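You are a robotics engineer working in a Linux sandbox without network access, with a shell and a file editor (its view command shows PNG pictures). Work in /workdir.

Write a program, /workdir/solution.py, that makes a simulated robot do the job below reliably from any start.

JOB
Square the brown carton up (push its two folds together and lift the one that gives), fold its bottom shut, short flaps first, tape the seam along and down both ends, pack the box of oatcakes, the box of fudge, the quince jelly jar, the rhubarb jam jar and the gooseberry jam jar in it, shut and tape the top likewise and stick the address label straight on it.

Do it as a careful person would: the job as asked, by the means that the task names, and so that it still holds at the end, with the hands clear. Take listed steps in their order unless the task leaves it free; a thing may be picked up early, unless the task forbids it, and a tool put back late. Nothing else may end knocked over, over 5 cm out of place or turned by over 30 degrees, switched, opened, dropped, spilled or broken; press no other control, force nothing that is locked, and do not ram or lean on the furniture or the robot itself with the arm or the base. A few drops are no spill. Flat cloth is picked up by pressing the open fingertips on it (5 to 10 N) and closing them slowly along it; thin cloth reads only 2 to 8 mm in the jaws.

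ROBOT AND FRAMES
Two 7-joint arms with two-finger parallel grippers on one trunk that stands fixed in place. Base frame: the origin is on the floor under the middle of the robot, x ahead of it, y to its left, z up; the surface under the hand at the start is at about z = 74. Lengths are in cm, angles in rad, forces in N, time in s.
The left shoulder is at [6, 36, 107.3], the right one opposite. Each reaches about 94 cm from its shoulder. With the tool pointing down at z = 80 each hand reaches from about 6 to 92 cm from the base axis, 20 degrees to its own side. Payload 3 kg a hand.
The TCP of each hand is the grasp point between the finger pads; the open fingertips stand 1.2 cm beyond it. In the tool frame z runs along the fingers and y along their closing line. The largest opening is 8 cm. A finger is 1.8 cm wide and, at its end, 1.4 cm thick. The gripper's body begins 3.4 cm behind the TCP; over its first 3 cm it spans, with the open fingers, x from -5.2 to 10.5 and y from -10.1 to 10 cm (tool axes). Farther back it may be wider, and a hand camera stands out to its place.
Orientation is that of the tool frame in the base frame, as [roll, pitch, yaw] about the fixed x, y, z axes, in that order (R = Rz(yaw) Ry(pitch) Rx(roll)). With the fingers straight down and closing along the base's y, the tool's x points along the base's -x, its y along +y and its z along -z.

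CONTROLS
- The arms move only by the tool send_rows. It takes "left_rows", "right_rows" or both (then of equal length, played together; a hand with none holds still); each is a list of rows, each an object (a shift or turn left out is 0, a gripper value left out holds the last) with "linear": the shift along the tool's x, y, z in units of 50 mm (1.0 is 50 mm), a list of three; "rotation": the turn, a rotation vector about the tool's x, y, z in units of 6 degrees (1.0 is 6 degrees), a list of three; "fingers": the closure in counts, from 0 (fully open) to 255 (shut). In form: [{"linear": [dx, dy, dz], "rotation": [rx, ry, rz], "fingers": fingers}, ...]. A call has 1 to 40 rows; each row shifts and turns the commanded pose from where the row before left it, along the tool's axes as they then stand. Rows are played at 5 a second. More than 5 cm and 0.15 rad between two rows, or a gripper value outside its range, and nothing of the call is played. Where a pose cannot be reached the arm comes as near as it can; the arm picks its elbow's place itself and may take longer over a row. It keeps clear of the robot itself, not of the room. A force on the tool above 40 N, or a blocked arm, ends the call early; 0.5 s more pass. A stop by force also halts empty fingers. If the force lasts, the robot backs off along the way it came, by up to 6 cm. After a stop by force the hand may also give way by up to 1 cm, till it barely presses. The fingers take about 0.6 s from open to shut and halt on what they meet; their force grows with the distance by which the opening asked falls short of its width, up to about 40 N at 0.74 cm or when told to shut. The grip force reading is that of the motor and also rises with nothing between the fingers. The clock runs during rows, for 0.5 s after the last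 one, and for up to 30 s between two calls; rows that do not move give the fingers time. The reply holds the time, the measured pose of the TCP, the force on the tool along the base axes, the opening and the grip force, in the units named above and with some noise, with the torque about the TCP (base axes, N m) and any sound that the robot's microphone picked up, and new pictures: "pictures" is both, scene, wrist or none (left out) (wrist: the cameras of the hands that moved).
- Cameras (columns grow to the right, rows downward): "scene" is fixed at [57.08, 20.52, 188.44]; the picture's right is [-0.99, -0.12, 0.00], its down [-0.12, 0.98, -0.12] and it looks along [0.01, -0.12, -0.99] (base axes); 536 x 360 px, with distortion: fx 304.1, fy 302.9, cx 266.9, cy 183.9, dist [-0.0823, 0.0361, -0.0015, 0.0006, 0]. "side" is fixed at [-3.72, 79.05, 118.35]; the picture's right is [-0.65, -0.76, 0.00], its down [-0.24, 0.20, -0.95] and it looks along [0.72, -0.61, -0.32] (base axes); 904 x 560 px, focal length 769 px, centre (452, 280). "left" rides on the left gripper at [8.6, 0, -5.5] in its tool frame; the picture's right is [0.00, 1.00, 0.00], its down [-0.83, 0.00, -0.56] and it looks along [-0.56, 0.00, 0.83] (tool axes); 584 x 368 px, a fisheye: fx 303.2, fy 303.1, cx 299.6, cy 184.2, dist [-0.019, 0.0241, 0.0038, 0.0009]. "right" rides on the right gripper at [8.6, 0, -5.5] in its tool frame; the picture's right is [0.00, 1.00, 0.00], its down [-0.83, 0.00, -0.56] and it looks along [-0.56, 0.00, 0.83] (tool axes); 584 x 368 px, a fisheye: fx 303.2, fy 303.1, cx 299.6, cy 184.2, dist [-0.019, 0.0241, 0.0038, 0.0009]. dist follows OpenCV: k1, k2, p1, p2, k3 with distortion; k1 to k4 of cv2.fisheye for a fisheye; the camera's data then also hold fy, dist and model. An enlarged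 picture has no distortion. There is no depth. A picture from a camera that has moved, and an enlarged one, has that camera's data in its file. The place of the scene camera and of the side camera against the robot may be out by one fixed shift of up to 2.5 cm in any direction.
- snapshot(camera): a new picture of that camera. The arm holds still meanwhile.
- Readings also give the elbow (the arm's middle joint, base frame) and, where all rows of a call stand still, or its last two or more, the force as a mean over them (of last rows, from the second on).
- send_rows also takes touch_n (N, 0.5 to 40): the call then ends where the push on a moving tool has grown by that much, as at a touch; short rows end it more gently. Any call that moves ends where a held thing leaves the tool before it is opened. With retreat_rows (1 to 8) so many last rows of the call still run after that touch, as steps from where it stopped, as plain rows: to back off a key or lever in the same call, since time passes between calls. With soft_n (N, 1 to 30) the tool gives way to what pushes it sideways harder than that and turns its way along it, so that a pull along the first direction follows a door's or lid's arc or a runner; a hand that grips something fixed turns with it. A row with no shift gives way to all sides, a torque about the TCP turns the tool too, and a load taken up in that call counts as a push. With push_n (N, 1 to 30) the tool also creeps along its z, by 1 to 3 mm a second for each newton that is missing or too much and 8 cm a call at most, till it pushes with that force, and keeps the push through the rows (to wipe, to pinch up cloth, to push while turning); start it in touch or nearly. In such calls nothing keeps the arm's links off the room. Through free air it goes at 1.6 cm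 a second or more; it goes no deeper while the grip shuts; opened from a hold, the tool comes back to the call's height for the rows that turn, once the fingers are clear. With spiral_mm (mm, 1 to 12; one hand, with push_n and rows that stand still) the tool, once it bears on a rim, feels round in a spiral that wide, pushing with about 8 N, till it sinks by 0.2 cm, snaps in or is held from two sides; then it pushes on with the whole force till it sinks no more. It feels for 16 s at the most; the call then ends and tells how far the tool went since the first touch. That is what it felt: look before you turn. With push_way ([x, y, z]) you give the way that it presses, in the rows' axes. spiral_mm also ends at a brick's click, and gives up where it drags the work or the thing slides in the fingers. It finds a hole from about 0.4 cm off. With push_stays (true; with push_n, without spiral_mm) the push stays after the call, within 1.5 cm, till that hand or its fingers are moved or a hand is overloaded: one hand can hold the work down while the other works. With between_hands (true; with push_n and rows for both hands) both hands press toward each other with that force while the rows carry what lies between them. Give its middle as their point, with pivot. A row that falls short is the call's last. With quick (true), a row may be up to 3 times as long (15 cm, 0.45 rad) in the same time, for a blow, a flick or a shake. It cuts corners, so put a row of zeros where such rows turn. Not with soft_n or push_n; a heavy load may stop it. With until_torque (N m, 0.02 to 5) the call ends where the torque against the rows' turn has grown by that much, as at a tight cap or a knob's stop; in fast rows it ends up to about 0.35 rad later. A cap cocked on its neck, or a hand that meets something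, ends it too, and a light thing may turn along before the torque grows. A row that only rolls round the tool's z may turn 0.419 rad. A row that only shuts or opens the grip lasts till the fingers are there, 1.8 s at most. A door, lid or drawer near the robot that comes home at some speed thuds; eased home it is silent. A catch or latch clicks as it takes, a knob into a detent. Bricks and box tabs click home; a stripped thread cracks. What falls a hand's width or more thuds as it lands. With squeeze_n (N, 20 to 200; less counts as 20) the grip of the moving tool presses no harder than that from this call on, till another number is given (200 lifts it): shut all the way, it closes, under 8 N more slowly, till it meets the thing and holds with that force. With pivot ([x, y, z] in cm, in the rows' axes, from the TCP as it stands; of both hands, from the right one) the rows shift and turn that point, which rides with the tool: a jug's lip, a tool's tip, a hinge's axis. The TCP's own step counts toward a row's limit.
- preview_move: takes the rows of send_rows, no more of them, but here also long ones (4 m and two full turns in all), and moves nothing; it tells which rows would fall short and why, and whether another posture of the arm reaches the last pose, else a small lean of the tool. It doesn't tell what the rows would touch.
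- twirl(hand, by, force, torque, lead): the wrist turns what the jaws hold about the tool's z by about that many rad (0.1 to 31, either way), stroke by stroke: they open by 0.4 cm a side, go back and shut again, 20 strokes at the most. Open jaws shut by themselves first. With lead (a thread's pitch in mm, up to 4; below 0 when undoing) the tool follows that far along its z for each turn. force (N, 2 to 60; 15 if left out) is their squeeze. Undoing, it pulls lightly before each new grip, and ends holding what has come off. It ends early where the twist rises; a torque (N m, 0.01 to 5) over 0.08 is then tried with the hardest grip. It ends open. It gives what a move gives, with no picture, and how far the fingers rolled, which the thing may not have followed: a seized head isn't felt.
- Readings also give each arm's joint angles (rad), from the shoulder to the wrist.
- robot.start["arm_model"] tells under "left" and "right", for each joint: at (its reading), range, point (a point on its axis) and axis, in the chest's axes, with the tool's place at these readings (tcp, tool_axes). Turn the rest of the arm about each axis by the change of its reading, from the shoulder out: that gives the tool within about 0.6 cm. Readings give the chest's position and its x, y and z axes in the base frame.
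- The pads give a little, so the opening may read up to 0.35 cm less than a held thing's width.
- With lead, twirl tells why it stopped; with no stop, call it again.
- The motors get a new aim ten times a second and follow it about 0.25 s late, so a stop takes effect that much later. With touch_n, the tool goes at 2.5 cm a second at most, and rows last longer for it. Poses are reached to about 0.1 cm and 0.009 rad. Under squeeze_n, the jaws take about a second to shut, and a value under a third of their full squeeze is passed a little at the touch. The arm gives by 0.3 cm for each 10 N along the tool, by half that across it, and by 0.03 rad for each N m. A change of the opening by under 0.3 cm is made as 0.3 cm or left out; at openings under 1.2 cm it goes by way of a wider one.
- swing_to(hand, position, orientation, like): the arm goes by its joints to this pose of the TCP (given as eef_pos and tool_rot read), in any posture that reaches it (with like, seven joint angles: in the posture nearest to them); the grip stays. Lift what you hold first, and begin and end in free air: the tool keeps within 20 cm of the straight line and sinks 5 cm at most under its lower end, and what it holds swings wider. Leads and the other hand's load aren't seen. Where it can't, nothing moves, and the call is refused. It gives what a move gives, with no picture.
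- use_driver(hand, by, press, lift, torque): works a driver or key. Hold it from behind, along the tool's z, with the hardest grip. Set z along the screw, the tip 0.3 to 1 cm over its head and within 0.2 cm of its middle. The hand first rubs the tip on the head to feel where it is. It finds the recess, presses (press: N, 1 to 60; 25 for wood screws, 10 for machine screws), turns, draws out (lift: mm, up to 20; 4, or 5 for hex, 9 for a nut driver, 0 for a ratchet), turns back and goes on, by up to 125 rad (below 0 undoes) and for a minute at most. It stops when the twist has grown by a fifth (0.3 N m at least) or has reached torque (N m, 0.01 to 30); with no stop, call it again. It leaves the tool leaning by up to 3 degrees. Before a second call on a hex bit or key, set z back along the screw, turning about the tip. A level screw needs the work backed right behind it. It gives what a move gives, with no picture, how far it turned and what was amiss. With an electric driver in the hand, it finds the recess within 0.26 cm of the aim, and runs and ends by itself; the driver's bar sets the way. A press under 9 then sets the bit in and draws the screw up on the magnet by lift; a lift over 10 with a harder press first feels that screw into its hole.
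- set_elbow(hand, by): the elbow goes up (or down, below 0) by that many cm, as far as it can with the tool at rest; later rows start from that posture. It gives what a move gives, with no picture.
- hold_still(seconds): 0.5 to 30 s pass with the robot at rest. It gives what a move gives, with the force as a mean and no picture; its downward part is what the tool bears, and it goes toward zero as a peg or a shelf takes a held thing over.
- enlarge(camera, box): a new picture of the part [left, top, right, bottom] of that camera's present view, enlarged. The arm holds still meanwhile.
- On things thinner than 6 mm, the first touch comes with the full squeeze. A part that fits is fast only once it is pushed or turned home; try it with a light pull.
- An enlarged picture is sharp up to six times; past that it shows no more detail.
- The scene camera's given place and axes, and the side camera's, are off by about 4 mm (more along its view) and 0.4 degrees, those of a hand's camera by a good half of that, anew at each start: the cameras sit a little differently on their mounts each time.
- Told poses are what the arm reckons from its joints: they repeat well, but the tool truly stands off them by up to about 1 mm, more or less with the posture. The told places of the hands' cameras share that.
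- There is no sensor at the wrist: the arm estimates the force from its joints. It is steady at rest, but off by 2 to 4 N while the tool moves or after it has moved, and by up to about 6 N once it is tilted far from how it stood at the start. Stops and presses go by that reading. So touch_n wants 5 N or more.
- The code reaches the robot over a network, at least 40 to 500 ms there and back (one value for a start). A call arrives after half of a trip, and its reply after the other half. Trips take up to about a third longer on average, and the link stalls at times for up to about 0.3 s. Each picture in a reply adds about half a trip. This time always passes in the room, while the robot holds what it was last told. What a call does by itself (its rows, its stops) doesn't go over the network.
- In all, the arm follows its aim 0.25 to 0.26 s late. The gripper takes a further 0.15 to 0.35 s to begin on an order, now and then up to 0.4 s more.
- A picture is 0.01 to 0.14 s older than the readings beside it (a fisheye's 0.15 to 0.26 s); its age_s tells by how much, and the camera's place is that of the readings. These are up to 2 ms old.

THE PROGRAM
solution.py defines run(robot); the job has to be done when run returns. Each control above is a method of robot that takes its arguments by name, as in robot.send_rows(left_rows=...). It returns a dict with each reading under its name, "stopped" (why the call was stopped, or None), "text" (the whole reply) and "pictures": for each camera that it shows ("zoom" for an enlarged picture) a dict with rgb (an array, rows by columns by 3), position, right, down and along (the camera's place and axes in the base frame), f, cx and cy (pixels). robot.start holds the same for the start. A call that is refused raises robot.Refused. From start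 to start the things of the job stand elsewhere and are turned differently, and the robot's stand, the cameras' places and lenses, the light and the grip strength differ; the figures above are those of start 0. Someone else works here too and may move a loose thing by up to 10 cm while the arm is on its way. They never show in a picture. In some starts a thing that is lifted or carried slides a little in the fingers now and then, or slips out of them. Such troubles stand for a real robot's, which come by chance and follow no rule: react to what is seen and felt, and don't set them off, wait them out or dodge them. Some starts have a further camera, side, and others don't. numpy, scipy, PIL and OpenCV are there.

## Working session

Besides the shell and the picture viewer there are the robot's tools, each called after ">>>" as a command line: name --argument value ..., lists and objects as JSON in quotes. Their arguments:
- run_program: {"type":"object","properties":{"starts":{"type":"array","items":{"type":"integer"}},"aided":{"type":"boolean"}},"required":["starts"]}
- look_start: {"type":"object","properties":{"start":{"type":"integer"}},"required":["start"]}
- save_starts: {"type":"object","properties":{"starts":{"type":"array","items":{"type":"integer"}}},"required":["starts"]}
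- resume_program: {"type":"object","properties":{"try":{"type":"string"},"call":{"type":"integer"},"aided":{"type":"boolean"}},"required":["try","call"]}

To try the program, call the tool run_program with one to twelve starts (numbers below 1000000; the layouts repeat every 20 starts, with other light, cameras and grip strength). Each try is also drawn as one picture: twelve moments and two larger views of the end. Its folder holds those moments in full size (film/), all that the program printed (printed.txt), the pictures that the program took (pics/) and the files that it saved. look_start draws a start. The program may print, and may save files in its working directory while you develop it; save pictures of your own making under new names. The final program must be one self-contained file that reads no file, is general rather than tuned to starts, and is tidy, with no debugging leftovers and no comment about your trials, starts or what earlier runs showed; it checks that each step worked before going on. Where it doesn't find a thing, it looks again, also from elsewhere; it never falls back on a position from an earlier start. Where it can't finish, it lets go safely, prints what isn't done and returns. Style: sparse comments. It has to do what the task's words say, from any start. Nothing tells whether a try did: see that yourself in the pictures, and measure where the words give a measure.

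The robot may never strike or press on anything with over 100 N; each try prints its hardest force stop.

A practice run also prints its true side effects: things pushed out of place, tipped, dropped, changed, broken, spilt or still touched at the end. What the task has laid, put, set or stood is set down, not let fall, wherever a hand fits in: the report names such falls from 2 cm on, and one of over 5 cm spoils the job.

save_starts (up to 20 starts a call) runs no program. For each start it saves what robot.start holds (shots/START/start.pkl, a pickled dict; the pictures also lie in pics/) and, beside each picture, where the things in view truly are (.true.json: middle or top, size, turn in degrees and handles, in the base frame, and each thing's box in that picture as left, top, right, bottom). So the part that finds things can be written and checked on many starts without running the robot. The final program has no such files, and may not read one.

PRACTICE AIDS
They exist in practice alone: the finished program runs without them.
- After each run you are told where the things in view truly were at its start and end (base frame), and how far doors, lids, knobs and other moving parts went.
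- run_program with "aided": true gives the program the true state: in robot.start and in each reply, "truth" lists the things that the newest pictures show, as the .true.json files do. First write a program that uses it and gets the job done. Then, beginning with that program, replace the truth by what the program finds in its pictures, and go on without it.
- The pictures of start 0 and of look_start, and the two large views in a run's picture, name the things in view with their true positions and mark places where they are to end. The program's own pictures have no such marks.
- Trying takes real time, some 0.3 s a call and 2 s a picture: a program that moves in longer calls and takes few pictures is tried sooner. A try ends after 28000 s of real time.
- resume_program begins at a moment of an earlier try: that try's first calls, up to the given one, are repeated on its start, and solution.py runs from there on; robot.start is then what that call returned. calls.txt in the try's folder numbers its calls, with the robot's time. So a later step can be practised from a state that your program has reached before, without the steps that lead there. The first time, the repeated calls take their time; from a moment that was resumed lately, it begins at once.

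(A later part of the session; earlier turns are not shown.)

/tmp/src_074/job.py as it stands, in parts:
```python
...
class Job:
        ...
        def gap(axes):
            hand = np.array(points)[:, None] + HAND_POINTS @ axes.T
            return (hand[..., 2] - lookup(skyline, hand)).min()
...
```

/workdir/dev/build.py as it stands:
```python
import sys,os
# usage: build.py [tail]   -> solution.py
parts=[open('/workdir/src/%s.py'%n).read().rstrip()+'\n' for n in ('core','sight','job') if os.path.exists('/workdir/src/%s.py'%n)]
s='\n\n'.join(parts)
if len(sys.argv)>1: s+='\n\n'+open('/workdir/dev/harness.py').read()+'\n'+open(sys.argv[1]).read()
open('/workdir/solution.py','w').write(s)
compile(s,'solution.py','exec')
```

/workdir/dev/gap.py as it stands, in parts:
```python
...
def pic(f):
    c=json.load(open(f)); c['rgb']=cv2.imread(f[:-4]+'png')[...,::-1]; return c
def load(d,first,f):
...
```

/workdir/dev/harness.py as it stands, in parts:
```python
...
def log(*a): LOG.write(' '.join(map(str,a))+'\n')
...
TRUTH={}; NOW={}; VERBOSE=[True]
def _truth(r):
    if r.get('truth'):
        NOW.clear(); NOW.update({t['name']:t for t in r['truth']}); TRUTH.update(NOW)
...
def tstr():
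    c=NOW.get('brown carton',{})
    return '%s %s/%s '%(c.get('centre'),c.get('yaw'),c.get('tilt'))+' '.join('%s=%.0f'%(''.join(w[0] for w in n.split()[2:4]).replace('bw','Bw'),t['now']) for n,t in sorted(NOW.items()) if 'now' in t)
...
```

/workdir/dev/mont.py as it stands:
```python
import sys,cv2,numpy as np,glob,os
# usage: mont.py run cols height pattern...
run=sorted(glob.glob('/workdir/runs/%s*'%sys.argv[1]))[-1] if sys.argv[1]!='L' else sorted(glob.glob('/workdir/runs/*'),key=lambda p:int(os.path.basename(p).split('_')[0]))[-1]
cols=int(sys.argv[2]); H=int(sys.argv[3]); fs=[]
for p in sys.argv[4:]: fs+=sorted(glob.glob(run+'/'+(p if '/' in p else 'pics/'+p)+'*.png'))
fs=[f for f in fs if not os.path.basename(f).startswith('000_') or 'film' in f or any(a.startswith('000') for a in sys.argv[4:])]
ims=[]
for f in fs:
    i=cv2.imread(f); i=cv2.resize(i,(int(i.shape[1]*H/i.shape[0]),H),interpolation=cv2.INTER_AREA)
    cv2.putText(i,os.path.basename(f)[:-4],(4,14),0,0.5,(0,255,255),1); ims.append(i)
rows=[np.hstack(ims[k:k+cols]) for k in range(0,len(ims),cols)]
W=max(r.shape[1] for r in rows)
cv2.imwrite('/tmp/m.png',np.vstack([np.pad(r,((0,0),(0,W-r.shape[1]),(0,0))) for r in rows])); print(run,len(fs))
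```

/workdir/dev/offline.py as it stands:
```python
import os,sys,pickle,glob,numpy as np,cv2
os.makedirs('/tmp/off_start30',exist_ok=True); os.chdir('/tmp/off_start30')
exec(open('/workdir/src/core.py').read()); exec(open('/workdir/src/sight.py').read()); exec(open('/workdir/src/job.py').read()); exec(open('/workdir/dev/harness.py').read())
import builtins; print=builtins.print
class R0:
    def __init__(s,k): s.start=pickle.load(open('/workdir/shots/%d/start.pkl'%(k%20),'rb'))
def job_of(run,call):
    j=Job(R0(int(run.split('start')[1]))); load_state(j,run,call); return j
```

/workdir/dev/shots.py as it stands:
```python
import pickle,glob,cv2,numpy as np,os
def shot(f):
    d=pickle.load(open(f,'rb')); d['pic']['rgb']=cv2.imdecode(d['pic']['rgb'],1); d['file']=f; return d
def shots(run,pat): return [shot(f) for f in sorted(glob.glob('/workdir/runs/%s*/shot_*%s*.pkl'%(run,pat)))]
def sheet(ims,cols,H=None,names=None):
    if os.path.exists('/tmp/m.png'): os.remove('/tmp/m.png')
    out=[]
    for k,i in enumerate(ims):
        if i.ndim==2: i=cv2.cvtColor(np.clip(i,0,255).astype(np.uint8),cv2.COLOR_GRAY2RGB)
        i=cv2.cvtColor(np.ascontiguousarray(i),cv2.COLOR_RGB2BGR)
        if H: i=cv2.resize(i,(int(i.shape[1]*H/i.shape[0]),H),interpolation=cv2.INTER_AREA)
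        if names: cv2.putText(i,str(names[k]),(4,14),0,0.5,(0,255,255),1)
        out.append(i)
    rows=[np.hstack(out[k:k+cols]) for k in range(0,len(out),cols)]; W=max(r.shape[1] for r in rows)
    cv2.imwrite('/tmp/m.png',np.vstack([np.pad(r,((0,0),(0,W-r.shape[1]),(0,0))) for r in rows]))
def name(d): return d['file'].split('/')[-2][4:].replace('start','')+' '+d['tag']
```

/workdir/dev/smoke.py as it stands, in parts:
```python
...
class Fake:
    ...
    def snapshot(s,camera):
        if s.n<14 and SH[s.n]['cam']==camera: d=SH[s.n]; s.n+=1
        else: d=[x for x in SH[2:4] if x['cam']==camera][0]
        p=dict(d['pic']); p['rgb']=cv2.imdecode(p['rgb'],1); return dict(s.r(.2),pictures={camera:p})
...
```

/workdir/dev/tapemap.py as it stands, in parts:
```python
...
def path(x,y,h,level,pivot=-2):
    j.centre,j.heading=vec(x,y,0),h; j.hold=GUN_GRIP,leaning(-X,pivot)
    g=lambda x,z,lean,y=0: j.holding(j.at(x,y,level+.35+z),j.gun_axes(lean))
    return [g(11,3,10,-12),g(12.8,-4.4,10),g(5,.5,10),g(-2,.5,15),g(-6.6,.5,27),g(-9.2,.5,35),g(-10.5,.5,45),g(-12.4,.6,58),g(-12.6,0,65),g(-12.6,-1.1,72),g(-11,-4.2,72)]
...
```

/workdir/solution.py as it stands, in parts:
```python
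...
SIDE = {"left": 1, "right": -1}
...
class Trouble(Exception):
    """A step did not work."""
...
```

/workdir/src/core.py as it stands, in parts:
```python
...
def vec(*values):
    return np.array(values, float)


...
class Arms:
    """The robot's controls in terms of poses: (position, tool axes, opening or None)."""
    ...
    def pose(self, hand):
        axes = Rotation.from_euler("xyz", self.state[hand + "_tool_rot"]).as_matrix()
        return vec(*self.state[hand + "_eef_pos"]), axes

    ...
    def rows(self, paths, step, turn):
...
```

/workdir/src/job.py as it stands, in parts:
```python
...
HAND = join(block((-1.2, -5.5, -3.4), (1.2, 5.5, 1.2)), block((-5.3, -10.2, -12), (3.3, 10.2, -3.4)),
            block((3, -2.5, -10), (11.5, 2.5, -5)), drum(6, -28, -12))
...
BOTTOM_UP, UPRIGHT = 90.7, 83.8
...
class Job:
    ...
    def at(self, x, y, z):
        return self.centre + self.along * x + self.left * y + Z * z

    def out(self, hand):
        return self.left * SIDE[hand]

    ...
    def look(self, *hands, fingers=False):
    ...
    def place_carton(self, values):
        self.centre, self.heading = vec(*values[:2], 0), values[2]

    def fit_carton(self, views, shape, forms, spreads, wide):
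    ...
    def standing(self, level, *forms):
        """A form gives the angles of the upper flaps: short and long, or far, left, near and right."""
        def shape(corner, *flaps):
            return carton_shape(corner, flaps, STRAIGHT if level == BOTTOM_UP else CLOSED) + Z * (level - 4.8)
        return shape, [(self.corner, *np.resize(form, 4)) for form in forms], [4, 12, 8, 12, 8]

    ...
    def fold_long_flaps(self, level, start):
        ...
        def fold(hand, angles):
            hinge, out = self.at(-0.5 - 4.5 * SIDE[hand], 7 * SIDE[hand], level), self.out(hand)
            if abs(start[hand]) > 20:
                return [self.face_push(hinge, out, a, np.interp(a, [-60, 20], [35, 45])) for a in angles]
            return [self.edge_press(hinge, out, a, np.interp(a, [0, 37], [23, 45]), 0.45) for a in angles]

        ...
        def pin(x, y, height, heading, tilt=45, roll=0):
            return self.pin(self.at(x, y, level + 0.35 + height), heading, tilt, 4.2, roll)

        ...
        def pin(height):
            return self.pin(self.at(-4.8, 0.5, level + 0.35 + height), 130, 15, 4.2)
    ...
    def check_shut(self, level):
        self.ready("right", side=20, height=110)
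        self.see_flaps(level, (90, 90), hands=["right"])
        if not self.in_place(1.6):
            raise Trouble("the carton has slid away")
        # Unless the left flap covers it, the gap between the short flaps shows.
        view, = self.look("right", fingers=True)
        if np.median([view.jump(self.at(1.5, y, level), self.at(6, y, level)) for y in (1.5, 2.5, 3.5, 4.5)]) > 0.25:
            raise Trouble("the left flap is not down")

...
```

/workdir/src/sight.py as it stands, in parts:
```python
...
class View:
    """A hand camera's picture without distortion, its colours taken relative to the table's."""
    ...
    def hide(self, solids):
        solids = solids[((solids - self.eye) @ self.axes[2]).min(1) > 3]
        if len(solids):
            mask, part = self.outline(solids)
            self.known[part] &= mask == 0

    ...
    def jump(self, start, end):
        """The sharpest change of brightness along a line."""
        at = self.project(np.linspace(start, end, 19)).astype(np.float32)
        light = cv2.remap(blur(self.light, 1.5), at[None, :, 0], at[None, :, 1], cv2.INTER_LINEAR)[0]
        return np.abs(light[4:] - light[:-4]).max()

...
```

```bash
cd /workdir && cp backup/solution_098.py solution.py; d=$(ls -d runs/100*); grep -v "press:\|tape:" $d/log.txt | cut -c1-230 | head -70
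```

```text
#65 rise:255 t=195 R[ 62.3 -11.5 106.1] F[ 1  0 -1] w4.24 | [59.7, 8.6, 85.9] -171.0/90 fb=-9 ft=2
#66 ready:790 t=197 R[ 57.7 -18.9 110. ] F[1 0 0] w4.24
SEE [59.   1.  -3.9] -> [60.67  1.45 10.13] 0 [84. 92. 89. 87. 91.] [162 0.005 0.09] cpu 0.5 | true [59.7, 8.6, 85.9] -171.0/90 bb=90 Bw=93 fb=-9 lb=90 lw=87 rb=90 rt=-0 rw=87
RETRY Trouble('the left flap is not down') [('trial', 2078), ('check_shut', 1237)] [162 0.005 0.09]
#69 let_go:824 t=199 L[54.   2.3 96.7] F[-1 -1  0] w4.21 | [59.0, 10.3, 85.9] -172.0/90 bb=50 lb=85 rb=89
#70 rise:255 t=200 L[ 54.    2.3 105.6] F[-1  0 -1] w4.21 | [59.0, 10.3, 85.9] -172.0/90 bb=50 lb=84 rb=89
#71 ready:790 t=202 L[ 58.4  14.3 114. ] F[-1  0  0] w4.21
#72 ready:790 t=204 R[ 63.  -11.5 114. ] F[0 0 0] w4.24 | [59.0, 10.3, 85.9] -172.0/90 bb=50 ft=2 lb=84 rb=89
SEE [60.67  1.45 10.13] -> [59.51  3.05  7.84] 0 [87. 58. -3. 59. -3.] [366 0.058 0.09] cpu 0.8 | true [59.0, 10.3, 85.9] -172.0/90 bb=50 bt=0 Bw=93 fb=-1 ft=2 lb=84 lw=87 rb=89
#75 aside:793 t=206 R[ 62.7 -20.6 112. ] F[1 0 0] w4.24
#76 fold_long_flaps:1172 t=209 L[59.1  6.7 97.7] F[0 0 0] w7.99
#77 fold_long_flaps:1173 t=210 L[59.1  6.7 92. ] F[-1 -1  2] w7.99 | [59.0, 10.3, 85.9] -172.0/90 bb=50 ft=2 lb=88 rb=89
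#78 begin:1165 t=212 R[64.5 -3.9 99.9] F[ 1 -1 -1] w4.24 | [58.9, 10.3, 85.9] -172.0/90 bb=50 ft=2 lb=88 rb=89
#79 begin:1166 t=215 R[64.   0.  96.9] F[1 0 0] w4.24 | [58.9, 10.3, 85.9] -172.0/90 bb=50 lb=88 rb=89
#80 fold_long_flaps:1175 t=218 L[ 58.1  12.9 103.7] F[-1  0  0] w4.21 | [58.9, 10.3, 85.9] -172.0/90 bb=49 lb=84 rb=89
#81 fold_long_flaps:1179 t=220 R[63.6  2.2 92.6] F[0 0 3] w4.21 | [58.9, 10.3, 85.9] -172.0/90 bb=88 bt=2
#82 begin:1165 t=222 L[53.5  9.9 99.8] F[-2  0  0] w4.21 | [58.9, 10.2, 85.9] -172.0/90 bb=89 bt=2
#83 begin:1166 t=226 L[54.3  5.2 96.3] F[-4  0  6] w4.21 | [58.9, 10.2, 85.9] -172.0/90 bb=88 bt=2 fb=49
#84 fold_long_flaps:1181 t=228 R[63.9  0.7 92.4] F[0 1 4] w4.24 | [59.0, 9.9, 85.9] -172.0/90 bt=4 fb=48
#85 fold_long_flaps:1183 t=232 L[55.4  2.7 93.5] F[ 1 -3  4] w4.21 | [58.9, 10.1, 85.9] -172.0/90 bt=2 Bw=92 fb=81 lw=88
#86 hold_seam:1191 t=233 L[55.3  2.5 92.4] F[ 0 -3  5] w4.19 | [58.9, 10.1, 85.9] -172.0/90 bt=2 Bw=92 fb=89 lw=88
#87 hold_seam:1192 t=234 | [58.9, 10.1, 85.9] -172.0/90 bt=3 Bw=92 lw=88
#88 fold_long_flaps:1185 t=238 R[ 65.2  -8.3 104.6] F[ 0 -1 -1] w4.24 | [58.9, 10.1, 85.9] -172.0/90 bt=2 Bw=92 lw=88
#89 rise:255 t=238 R[ 65.1  -8.4 106. ] F[ 0 -1 -1] w4.24
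#90 ready:790 t=240 R[ 62.3 -16.8 110. ] F[ 1  0 -2] w4.24
SEE [59.51  3.05  7.84] -> [59.02  3.02  8.06] 0 [91. 72. 90. 90. 90.] [154 0.000 0.13] cpu 0.5 | true [58.9, 10.1, 85.9] -172.0/90 bb=90 bt=2 Bw=92 fb=90 lb=90 lw=88 rb=90 rt=-0
#93 take_gun:1278 t=244 R[ 59.  -31.9 106.2] F[ 1 -1 -1] w4.24
#95 take_gun:1285 t=247 R[ 56.3 -32.2  83.2] F[ 1 -2  0] w4.83 | [58.9, 10.1, 85.9] -172.0/90 Bw=92 rw=88
#96 take_gun:1286 t=250 R[ 56.3 -32.2  78.3] F[ 0 -1  0] w4.83
#97 take_gun:1286 t=251 R[ 56.3 -32.2  78.3] F[ 0 -1  2] w2.19
#99 take_gun:1290 t=255 R[ 68.4 -31.   97.8] F[ 0 -1 -6] w2.19 | [58.9, 10.1, 85.9] -172.0/90 bt=2 Bw=92 lw=88
HOLD True [0. 0. 0.] pivot -3.8 true pivot -2.8 centre [-4.31  1.7   1.12] grip 29.6
#131 withdraw:1465 t=311 R[ 38.5  -1.3 112.4] F[ 0  0 -5] w2.19 | [58.4, 10.2, 85.9] -171.0/90 lw=88
#132 withdraw:1465 t=312 R[ 38.4  -1.3 112. ] F[ 0 -1 -4] w2.19
#133 withdraw:1467 t=314 R[ 64.7 -12.8 113.5] F[ 0  0 -5] w2.19 | [58.4, 10.2, 85.9] -171.0/90 Bw=92 lw=88
#134 withdraw:1471 t=316 R[ 63.9 -14.9  98.3] F[-1 -1 -5] w2.19
HOLD True [0. 0. 0.] pivot -5.1 true pivot -4.8 centre [-4.43  1.75  0.94] grip 29.1
#136 return_gun:1301 t=321 R[ 56.3 -30.9  80.2] F[ 1 -1 -5] w2.19
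#137 return_gun:1302 t=324 R[ 56.3 -32.3  78.5] F[ 1 -1 -4] w2.19
#138 release:800 t=325 R[ 56.3 -32.3  78.5] F[ 0 -1 -1] w4.78
#139 return_gun:1304 t=328 R[ 56.3 -32.2 104.3] F[ 1 -1  0] w7.99 | [58.4, 10.2, 85.9] -171.0/90 lw=88
#140 rise:255 t=329 R[ 56.3 -32.2 105.9] F[ 2 -1 -1] w7.99
#141 ready:790 t=331 L[ 57.2  15.9 114. ] F[-1 -1 -1] w7.99 | [58.4, 10.2, 85.9] -171.0/90 lw=88 rw=88
#142 ready:790 t=334 R[ 60.9  -9.8 114. ] F[ 1 -1  0] w7.99 | [58.4, 10.2, 85.9] -171.0/90 Bw=92 lw=88 rw=88
SEE [59.02  3.02  8.06] -> [59.09  3.01  7.85] 0 [86. 87. 90. 97. 97.] [419 0.001 0.07] cpu 0.7 | true [58.4, 10.2, 85.9] -171.0/90 bb=90 bt=1 Bw=92 fb=90 lb=90 lw=88 rb=90 rw=88
#147 taped:1514 t=338 L[45.8  4.2 96.7] F[0 0 1] w7.99 R[68.4  1.2 96.8] F[ 1 -1  1] w7.99
#150 taped:1516 t=340 L[ 45.8   4.2 108.7] F[ 0 -1  0] w7.99 R[ 68.4   1.3 108.7] F[ 0 -2 -1] w7.99
tape True [0.15 0.14 0.14 0.13 0.11 0.1 ] 0.2
=== END
```

```bash
cd /workdir; cat > /tmp/g4.py <<'EOF'
exec(open('/workdir/dev/gap.py').read().split("if __name__")[0])
S=pickle.load(open('/tmp/gap_%s.pkl'%sys.argv[1],'rb')); job=Job(R0(0)); rows=[]; neg=[]
for s in S:
    v=View(s['pic'],s['cast']); level=s['level']; job.centre,job.heading=s['start']; job.corner=87
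    q,R,_=job.pin(job.at(-4.8,0.5,level-0.35),130,15,4.2); v.hide(HAND@R.T+q)
    f=job.fit_carton([v],*job.standing(level,(90,90)),False)
    g=job.fit_carton([v],*job.standing(level,(90,90,90,0 if level==BOTTOM_UP else -72)),False)
    rows.append((round(g.merit/f.merit,2),round(g.values[-1]),round(f.values[-1]),s['name']))
    if level==BOTTOM_UP and len(neg)<10:
        d,n=s['name'].split(); fs=[x for x in sorted(glob.glob('/workdir/runs/%s/pics/*_right.json'%d)) if int(os.path.basename(x)[:3])<int(n)]
        v=View(pic(fs[-1]),s['cast']); v.hide(HAND@R.T+q)
        f=job.fit_carton([v],*job.standing(level,(90,90)),False); g=job.fit_carton([v],*job.standing(level,(90,90,90,0)),False)
        neg.append((round(g.merit/f.merit,2),round(g.values[-1]),round(f.values[-1]),round(f.around,2),round(f.bare,2)))
print(sorted(rows)[-8:]); print(neg)
EOF
(python3 /tmp/g4.py a > /tmp/a.txt & python3 /tmp/g4.py b > /tmp/b.txt; wait); sed 's/np.float64//g' /tmp/a.txt /tmp/b.txt
```

```text
[(0.99, -16, 89, '089_start159 154'), (0.99, -11, 90, '088_start143 128'), (0.99, -2, 92, '088_start146 129'), (1.0, -37, 91, '098_start160 393'), (1.0, -13, 90, '088_start141 129'), (1.01, -45, 90, '089_start154 592'), (1.03, -14, 90, '098_start163 249'), (1.08, 2, 91, '098_start164 129')]
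[(1.2, -2, 92, (0.18), (0.0)), (1.1, -3, 91, (0.15), (0.0)), (1.13, -4, 90, (0.13), (0.0)), (1.19, -3, 91, (0.21), (0.0)), (1.17, -1, 90, (0.23), (0.0)), (1.18, -1, 89, (0.14), (0.0)), (0.98, -29, 90, (0.01), (0.0)), (1.1, 51, 91, (0.01), (0.0)), (1.16, -3, 90, (0.16), (0.0)), (1.19, -2, 90, (0.2), (0.0))]
[(1.0, -29, 91, '077_start69 128'), (1.01, -42, 89, '083_start81 126'), (1.01, -29, 90, '078_start69 129'), (1.01, 4, 90, '083_start84 124'), (1.02, -19, 90, '077_start51 127'), (1.02, -7, 90, '077_start64 116'), (1.03, -5, 91, '078_start63 143'), (1.04, -25, 90, '084_start129 125')]
[(1.15, -3, 90, (0.13), (0.0)), (1.15, -4, 89, (0.13), (0.0)), (0.99, -24, 86, (0.07), (0.0)), (1.19, -2, 90, (0.23), (0.0)), (1.15, -3, 90, (0.14), (0.0)), (1.18, -4, 90, (0.18), (0.0)), (0.96, -17, 90, (0.07), (0.0)), (1.14, -3, 91, (0.22), (0.0)), (1.1, -2, 90, (0.15), (0.0)), (1.07, -1, 89, (0.23), (0.0))]
```

```bash
cd /workdir && cat > /tmp/t.py <<'EOF'
def trial(robot):
    r=robot._r; a=Arms(robot)
    for c in ('scene','left','right'): _truth(r.snapshot(camera=c)); log(c,tstr())
    log(a.pose('left')[0],a.pose('right')[0])
    for k,v in sorted(TRUTH.items()):
        if 'carton' in k: log(k,v['centre'],v.get('now'))
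EOF
python3 dev/build.py /tmp/t.py
```

```text
(no output)
```

>>> resume_program --try "098_start166" --call 94 --aided true

```text
start 166: the program ran to its end; ended at 180 s after 3 calls; force stops 0; side effects: parcel back bottom is still touched; picture: runs/101_start166/film.png
truly, at the start (base frame, cm): brown carton middle [64.8, 3.3, 74.2], turned -100.0 degrees; box of oatcakes middle [76.0, 37.4, 77.4], turned -81.0 degrees; brown carton inside top [60.6, 4.1, 81.3], turned -100.0 degrees; box of fudge middle [68.5, 29.1, 77.1], turned -81.0 degrees; quince jelly jar middle [56.4, 36.7, 77.5], turned -81.0 degrees; rhubarb jam jar middle [58.9, 28.0, 77.5], turned -81.0 degrees; gooseberry jam jar middle [65.3, 38.2, 77.5], turned -80.0 degrees; address label middle [61.3, -45.9, 81.5], turned -86.0 degrees; brown carton back bottom flap middle [54.0, -8.9, 75.1], turned to 0.0 degrees (shut 90.0, open 0.0); brown carton right bottom flap middle [53.8, -12.0, 74.4], turned to -0.0 degrees (shut 90.0, open 0.0); brown carton back wall middle [62.2, -10.5, 75.1], turned to 178.0 degrees (shut 90.0, open 0.0); brown carton front bottom flap middle [56.5, 4.8, 74.2], turned to 0.0 degrees (shut 90.0, open 0.0); brown carton left bottom flap middle [57.5, 7.7, 74.8], turned to 0.0 degrees (shut 90.0, open 0.0); brown carton back top flap middle [70.5, -12.0, 75.1], turned to 0.0 degrees (shut 90.0, open 0.0); brown carton left wall middle [65.3, 6.3, 74.8], turned to 2.0 degrees (shut 90.0, open 0.0); red tape gun middle [60.6, -30.4, 76.9], turned 0.0 degrees
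truly, at the end (base frame, cm): brown carton middle [61.5, 8.1, 85.9], turned 173.0 degrees; box of oatcakes middle [76.0, 37.4, 77.4], turned -81.0 degrees; brown carton inside top [60.6, 1.0, 90.1], turned 173.0 degrees; box of fudge middle [68.5, 29.1, 77.1], turned -81.0 degrees; quince jelly jar middle [56.4, 36.7, 77.5], turned -81.0 degrees; rhubarb jam jar middle [58.9, 28.0, 77.5], turned -81.0 degrees; gooseberry jam jar middle [65.3, 38.2, 77.5], turned -80.0 degrees; address label middle [61.3, -45.9, 81.5], turned -86.0 degrees; brown carton back bottom flap middle [59.9, -2.6, 90.8], turned to 88.0 degrees (shut 90.0, open 0.0); brown carton left bottom flap middle [67.0, 0.3, 90.4], turned to 89.5 degrees (shut 90.0, open 0.0); brown carton front bottom flap middle [61.5, 8.2, 94.3], turned to -1.5 degrees (shut 90.0, open 0.0); brown carton back wall middle [59.4, -6.1, 85.9], turned to 91.4 degrees (shut 90.0, open 0.0); brown carton right bottom flap middle [53.9, 1.7, 90.3], turned to 89.6 degrees (shut 90.0, open 0.0); brown carton left wall middle [70.6, -0.2, 85.9], turned to 88.6 degrees (shut 90.0, open 0.0); brown carton right wall middle [50.3, 2.2, 85.9], turned to 88.6 degrees (shut 90.0, open 0.0); brown carton back top flap middle [59.5, -6.0, 77.5], turned to 0.9 degrees (shut 90.0, open 0.0)
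truly, parts that move: brown carton back bottom flap turns from 90 (shut) to 0 (open) degrees: 0 at the start, -1.9 to 88 on the way, 88 at the end; brown carton right bottom flap turns from 90 (shut) to 0 (open) degrees: -0 at the start, -0.1 to 103.6 on the way, 89.6 at the end; brown carton back wall turns from 90 (shut) to 0 (open) degrees: 178 at the start, 45 to 178 on the way, 91.4 at the end; brown carton front bottom flap turns from 90 (shut) to 0 (open) degrees: 0 at the start, -1.5 to 0.2 on the way, -1.5 at the end; brown carton left bottom flap turns from 90 (shut) to 0 (open) degrees: 0 at the start, 0 to 102.4 on the way, 89.5 at the end; brown carton back top flap turns from 90 (shut) to 0 (open) degrees: 0 at the start, -0.1 to 1.3 on the way, 0.9 at the end; brown carton left wall turns from 90 (shut) to 0 (open) degrees: 2 at the start, 2 to 135 on the way, 88.6 at the end; brown carton left top flap turns from 90 (shut) to 0 (open) degrees: 0 at the start, 0 to 0 on the way, 0 at the end
```

```bash
cd /workdir && cp backup/solution_098.py solution.py; d=$(ls -d runs/101*); cat $d/log.txt | cut -c1-200; python3 dev/mont.py 101 2 400 '0*'
```

```text
scene [61.5, 8.1, 85.9] 173.0/90 bb=88 bt=1 Bw=91 fb=-2 lb=90 lt=0 lw=89 rb=90
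left [61.5, 8.1, 85.9] 173.0/90 bb=88 bt=1 Bw=91 fb=-2 lb=90 lw=89 rb=90 rw=89
right [61.5, 8.1, 85.9] 173.0/90 bb=88 bt=1 Bw=91 fb=-2 lb=90 lw=89 rb=90 rw=89
[54.61  8.84 99.95] [63.01 -0.75 92.6 ]
brown carton [61.5, 8.1, 85.9] None
brown carton back bottom flap [59.9, -2.6, 90.8] 88.0
brown carton back top flap [59.5, -6.0, 77.5] 0.9
brown carton back wall [59.4, -6.1, 85.9] 91.4
brown carton front bottom flap [61.5, 8.2, 94.3] -1.5
FAILED KeyError('centre') []Traceback (most recent call last):
  File "/workdir/dev/mont.py", line 12, in <module>
    W=max(r.shape[1] for r in rows)
ValueError: max() iterable argument is empty
```

View /tmp/m.png

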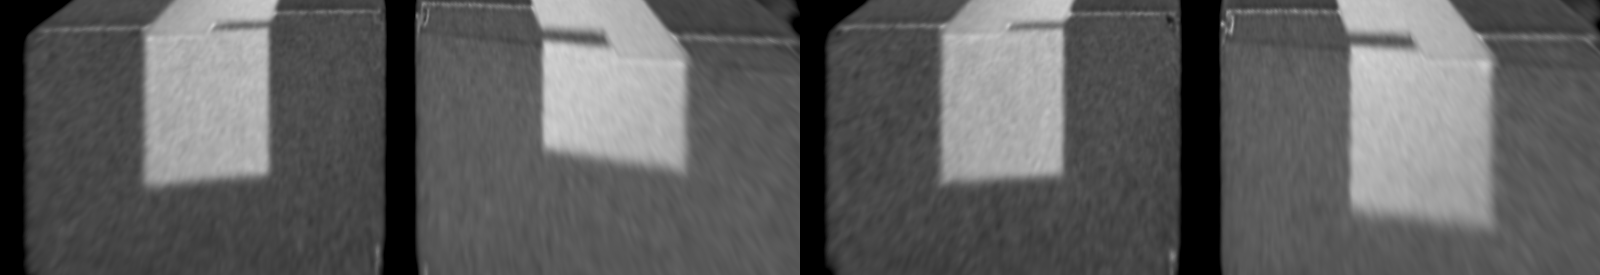

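```bash
cd /workdir; python3 dev/folds.py 083 078 077 | cut -c1-150 | head -60
```

```text
077_start50 -0.3,-0.2,-1( 1)  0.8,-0.2,-2( 5)  0.9,-0.1,-2( 1)  0.9,-0.1,-2( 7)  0.9,-0.0,-2( 2)  0.8,-0.4,-2( 6)  0.8,-0.4,-2( 0)  0.8,-0.5,-2( 6)  0
077_start51  0.1,-0.0,-0( 1)  1.4,-0.0,-1( 6)  1.4,-0.0,-1( 2)  1.4,-0.0,-1( 6)  1.4, 0.1,-1( 2)  1.3,-0.4,-1( 9)  1.3,-0.4,-1( 2)  1.3,-0.4,-1( 8)  1
077_start51  0.1,-0.6, 3( 9)  0.1,-0.6, 3(14)
077_start53  0.1, 0.2, 0( 1)  1.0, 0.2,-2( 4)  1.0, 0.3,-1( 1)  1.0, 0.4,-2( 7)  1.0, 0.5,-2( 1)  0.9,-0.1,-2( 7)  0.9,-0.1,-2( 2)  0.8,-0.2,-2( 6)  0
077_start57 -0.0,-0.0, 0( 3)  1.2, 0.0,-2( 6)  1.2, 0.0,-2( 4)  1.2, 0.0,-2( 5)  1.2, 0.1,-2( 2)  1.1,-0.4,-2( 4)  1.1,-0.4,-2( 1)  1.1,-0.4,-2( 8)  1
077_start58  0.1,-0.1, 1( 4)  1.2,-0.2,-0( 9)  1.2,-0.2,-0( 2)  1.2,-0.1,-0( 8)  1.2, 0.0,-0( 2)  1.3,-0.6,-0( 6)  1.3,-0.6,-0( 3)  1.2,-0.6,-0( 9)  1
077_start58 -0.2,-0.7, 4( 9) -0.2,-0.7, 4(13)
077_start64 -0.0, 0.1, 0( 1) -1.1, 0.5, 2( 5) -1.2, 0.5, 2( 3) -1.0, 0.6, 2( 9) -1.0, 0.7, 2( 1) -1.2, 0.0, 2(10) -1.2,-0.1, 2( 1) -1.2,-0.1, 2( 7) -1
077_start69 -0.1,-0.0,-0( 2)  1.2,-0.0,-2( 5)  1.3,-0.0,-2( 2)  1.3, 0.1,-2( 8)  1.4, 0.1,-2( 2)  1.1,-0.4,-2( 8)  1.1,-0.5,-2( 2)  1.1,-0.5,-2( 5)  1
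077_start79 -0.0, 0.2, 0( 3)  0.5, 0.3, 0( 6)  0.4, 0.4, 0( 3)  0.5, 0.5, 0( 7)  0.5, 0.5, 0( 3)  0.4,-0.2, 0( 9)  0.4,-0.2, 0( 2)  0.4,-0.2, 0( 8)  0
077_start79 -0.1, 0.2, 0( 6) -0.1, 0.1, 0( 0)
078_start47 -0.0, 0.3,-0( 1)  1.3, 0.3,-2( 5)  1.3, 0.3,-2( 2)  1.3, 0.3,-2( 8)  1.3, 0.4,-2( 2)  1.1, 0.1,-2( 6)  1.1, 0.1,-2( 1)  1.1, 0.7,-3( 8)  1
078_start47  0.1, 1.2, 3( 8)  0.1, 1.2, 3(12)
078_start51  0.2, 0.1,-1( 2)  1.5, 0.1,-1( 8)  1.5, 0.1,-1( 1)  1.5, 0.1,-1( 6)  1.5, 0.2,-1( 1)  1.5,-0.0,-1( 6)  1.5,-0.1,-1( 1)  1.5,-0.1,-1( 7)  1
078_start51  0.1,-0.7, 2( 9)  0.1,-0.7, 2(14)
078_start52 -0.2, 0.3, 0( 4) -0.0, 0.3, 0( 4) -0.1, 0.3, 0( 2) -0.1, 0.4, 0( 8) -0.1, 0.5, 0( 2) -0.1, 0.2, 0( 7) -0.1, 0.2, 0( 4) -0.1, 0.2, 0( 5) -0
078_start54 -0.1, 0.0,-1( 2)  1.0, 0.1,-2( 6)  1.0, 0.1,-2( 1)  1.0, 0.1,-2( 6)  1.0, 0.2,-2( 2)  0.9,-0.0,-2( 2)  0.8,-0.0,-3( 3)  0.8,-0.0,-3( 9)  0
078_start55 -0.1,-0.0,-0( 2)  0.2, 0.1,-1( 6)  0.2, 0.1,-0( 3)  0.3, 0.1,-0( 5)  0.3, 0.2,-0( 0)  0.2,-0.1,-0( 4)  0.2,-0.1,-0( 0)  0.2,-0.1,-0( 6)  0
078_start58  0.1,-0.2, 1( 3)  1.4,-0.2,-0( 5)  1.4,-0.2,-0( 1)  1.5,-0.1,-0( 9)  1.4, 0.0,-0( 3)  1.4,-0.2,-0( 5)  1.4,-0.3,-0( 2)  1.4,-0.3,-0( 6)  1
078_start60  0.1, 0.0,-1( 1)  1.4,-0.1,-2( 4)  1.4,-0.1,-2( 1)  1.4,-0.1,-2( 6)  1.4, 0.1,-2( 3)  1.4, 0.0,-2( 4)  1.3, 0.0,-2( 3)  1.3,-0.1,-2( 6)  1
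078_start60  0.1,-0.6, 3( 6)  0.1,-0.7, 3(13)
078_start63  0.1, 0.0,-1( 1)  2.1, 0.0, 1( 8)  2.2, 0.0, 1( 2)  2.3, 3.2, 1(32)  2.3, 3.2, 1( 2)  2.6, 4.4, 2( 9)
078_start63 -0.2, 1.0,-0( 1)  1.2, 1.0,-0(11)  1.2, 1.0,-0(14)  2.7, 4.8, 4( 7)  2.6, 5.1, 3( 2)  2.5, 7.1, 1( 2)  2.5, 7.0, 1( 2)  3.0, 7.2, 7(16)  3
078_start69 -0.1,-0.1,-0( 1)  0.9,-0.2,-1( 4)  0.9,-0.2,-1( 3)  0.9,-0.2,-1( 9)  0.9,-0.1,-1( 1)  0.8,-0.2,-1( 6)  0.8,-0.3,-1( 1)  0.8,-0.3,-1( 5)  0
078_start69 -0.1,-0.8, 3( 8) -0.1,-0.8, 3(13)
078_start79 -0.0, 0.3,-0( 4)  0.6, 0.3,-0(10)  0.6, 0.3,-0( 3)  0.7, 0.4,-0( 7)  0.7, 0.4,-0( 1)  0.5, 0.2,-0( 7)  0.5, 0.2,-0( 3)  0.5, 0.1,-0( 6)  0
083_start81 -0.1, 0.3, 0( 4)  0.6, 0.4,-1( 6)  0.5, 0.4,-1( 1)  0.5, 0.4,-1( 9)  0.6, 0.5,-1( 4)  0.4, 0.2,-1( 5)  0.4, 0.2,-1( 5)  0.4, 0.1,-1( 7)  0
083_start82 -0.0,-0.1,-0( 1)  1.3,-0.2,-1( 5)  1.3,-0.2,-1( 1)  1.3,-0.1,-1( 9)  1.3,-0.1,-1( 1)  1.2,-0.2,-1( 6)  1.2,-0.3,-1( 1)  1.2,-0.3,-1( 7)  1
083_start83 -0.2,-0.1, 0( 2) -0.1, 0.0, 0( 4) -0.1, 0.1, 0( 3) -0.1, 0.1, 0(10) -0.1, 0.2, 0( 2) -0.1,-0.1, 0( 8) -0.3,-0.1,-1( 2) -0.3,-0.1,-1( 8) -0
083_start84 -0.0,-0.1,-0( 1)  1.3,-0.2,-1( 5)  1.3,-0.2,-1( 1)  1.3,-0.1,-1( 6)  1.3,-0.1,-1( 0)  1.2,-0.3,-1( 5)  1.2,-0.3,-1( 1)  1.2,-0.3,-1( 7)  1
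083_start85  0.1, 0.2, 1( 1)  1.1, 0.2,-0( 6)  1.1, 0.2,-0( 3)  1.1, 0.3,-0( 9)  1.1, 0.3,-0( 1)  1.1,-0.0,-0( 7)  1.1,-0.0,-0( 2)  1.1,-0.0,-0( 9)  1
083_start86 -0.1,-0.1, 0( 6) -0.3,-0.1, 0( 8) -0.3, 0.0, 0( 1) -0.3, 0.0, 0( 6) -0.3, 0.1, 0( 2) -0.3, 0.0, 0( 6) -0.3,-0.1, 0( 4) -0.3,-0.1, 0( 9) -0
083_start88 -0.1, 0.1, 0( 2) -0.3, 0.2, 0( 2) -0.3, 0.2, 0( 2) -0.3, 0.2, 0( 4) -0.2, 0.2, 0( 2) -0.3, 0.0, 0( 4) -0.3, 0.0, 0( 1) -0.3, 0.0, 0( 6) -0
083_start93 -0.1,-0.1,-0( 2)  1.3,-0.1,-1( 6)  1.3,-0.1,-1( 2)  1.3,-0.0,-1( 6)  1.3,-0.0,-1( 1)  1.2,-0.2,-1( 4)  1.2,-0.2,-1( 2)  1.2,-0.2,-1( 7)  1
083_start96 -0.4,-0.2,-1( 2) -1.4,-0.1,-1( 5) -1.4,-0.1, 0( 2) -1.4,-0.0,-1( 7) -1.4, 0.1,-1( 1) -1.5,-0.0,-1( 4) -1.5,-0.0,-1( 2) -1.5,-0.1,-1( 6) -1
083_start97  0.1, 0.2, 0( 2)  1.3, 0.3,-1( 5)  1.3, 0.3,-1( 1)  1.3, 0.3,-1( 7)  1.3, 0.4,-1( 4)  1.3, 0.2,-1( 6)  1.2, 0.2,-1( 4)  1.2, 0.1,-1( 6)  1
```

```bash
cd /workdir && cat > /tmp/g5.py <<'EOF'
exec(open('/workdir/dev/gap.py').read().split("if __name__")[0])
S=sum([pickle.load(open(f,'rb')) for f in sorted(glob.glob('/tmp/gap_*.pkl'))],[]); job=Job(R0(0)); rows=[]; neg=[]; gaps=[]
for s in S:
    v=View(s['pic'],s['cast'],True); level=s['level']; job.centre,job.heading=s['start']
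    q,R,_=job.pin(job.at(-4.8,0.5,level-0.35),130,15,4.2)
    def finger(v): return v.jump(q+R@vec(0,0,0),q+R@vec(0,5.5,0))
    near=R[:,1]@job.left
    rows.append((round(float(finger(v)),2),s['name']))
    if level==BOTTOM_UP:
        d,n=s['name'].split(); fs=[x for x in sorted(glob.glob('/workdir/runs/%s/pics/*_right.json'%d)) if int(os.path.basename(x)[:3])<int(n)]
        w=View(pic(fs[-1]),s['cast'],True); neg.append(round(float(w.jump(job.at(-9,-7,level+3),job.at(-4,-7,level+4))),2))
    job.place_carton(s['values']); gaps.append((round(float(np.median([v.jump(job.at(1.5,-y,level),job.at(6,-y,level)) for y in (1.5,2.5,3.5,4.5)])),2),s['name']))
print(near,sorted(rows)[:6],np.median([r[0] for r in rows])); print(sorted(neg)[-8:]); print(sorted(gaps)[-4:])
EOF
python3 /tmp/g5.py
```

```text
0.6427876096865394 [(0.89, '077_start64 373'), (0.91, '077_start51 688'), (0.93, '083_start86 442'), (0.94, '083_start83 380'), (0.94, '084_start129 125'), (0.96, '077_start51 607')] 1.09
[0.06, 0.07, 0.07, 0.09, 0.09, 0.11, 0.13, 0.14]
[(0.06, '083_start82 122'), (0.06, '083_start84 124'), (0.07, '077_start50 115'), (0.07, '089_start153 400')]
```

```bash
cd /workdir && sed -i 's/q+R@vec(0,5.5,0)/q+R@vec(0,-5.5,0)/' /tmp/g5.py && python3 /tmp/g5.py
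```

```text
0.6427876096865394 [(0.4, '077_start58 131'), (0.69, '077_start50 372'), (0.74, '083_start83 380'), (0.74, '089_start157 465'), (0.75, '083_start82 380'), (0.75, '089_start152 396')] 0.94
[0.06, 0.07, 0.07, 0.09, 0.09, 0.11, 0.13, 0.14]
[(0.06, '083_start82 122'), (0.06, '083_start84 124'), (0.07, '077_start50 115'), (0.07, '089_start153 400')]
```

```bash
cd /workdir && python3 - <<'EOF'
s=open('src/job.py').read()
old=s[s.index("        # Unless the left flap covers it"):s.index("    # Tape.\n")]
s=s.replace(old,'''        # A long flap that is not down bares the gap between the short ones, or hides the left hand's near finger.
        view, = self.look("right", fingers=True)
        jumps = [[view.jump(self.at(1.5, y * side, level), self.at(6, y * side, level)) for y in (1.5, 2.5, 3.5, 4.5)] for side in (1, -1)]
        position, axes = self.arms.pose("left")
        if np.median(jumps, 1).max() > 0.25 or view.jump(position, position - axes[:, 1] * 5.5) < 0.2:
            raise Trouble("a long flap is not down")

''')
old="hinge, out = self.at(-0.5 - 4.5 * SIDE[hand], 7 * SIDE[hand], level), self.out(hand)"
assert old in s
s=s.replace(old,'hinge, out = self.at(-5, 7.25, level) if hand == "left" else self.at(4, -7, level), self.out(hand)')
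open('src/job.py','w').write(s)
EOF
diff backup/src_098/job.py src/job.py; rm -rf backup/src_102; cp -r src backup/src_102; python3 dev/build.py && python3 dev/smoke.py 3 2>/dev/null | tail -3; cp solution.py backup/solution_102.py
```

```text
428c428
<             hinge, out = self.at(-0.5 - 4.5 * SIDE[hand], 7 * SIDE[hand], level), self.out(hand)
---
>             hinge, out = self.at(-5, 7.25, level) if hand == "left" else self.at(4, -7, level), self.out(hand)
510a511,516
>         # A long flap that is not down bares the gap between the short ones, or hides the left hand's near finger.
>         view, = self.look("right", fingers=True)
>         jumps = [[view.jump(self.at(1.5, y * side, level), self.at(6, y * side, level)) for y in (1.5, 2.5, 3.5, 4.5)] for side in (1, -1)]
>         position, axes = self.arms.pose("left")
>         if np.median(jumps, 1).max() > 0.25 or view.jump(position, position - axes[:, 1] * 5.5) < 0.2:
>             raise Trouble("a long flap is not down")
Trying again: a long flap is not down.
Trying again: a long flap is not down.
Stopped: a long flap is not down. Not done: shutting and taping the bottom, turning it over, packing, shutting and taping the top, sticking the label on.
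```

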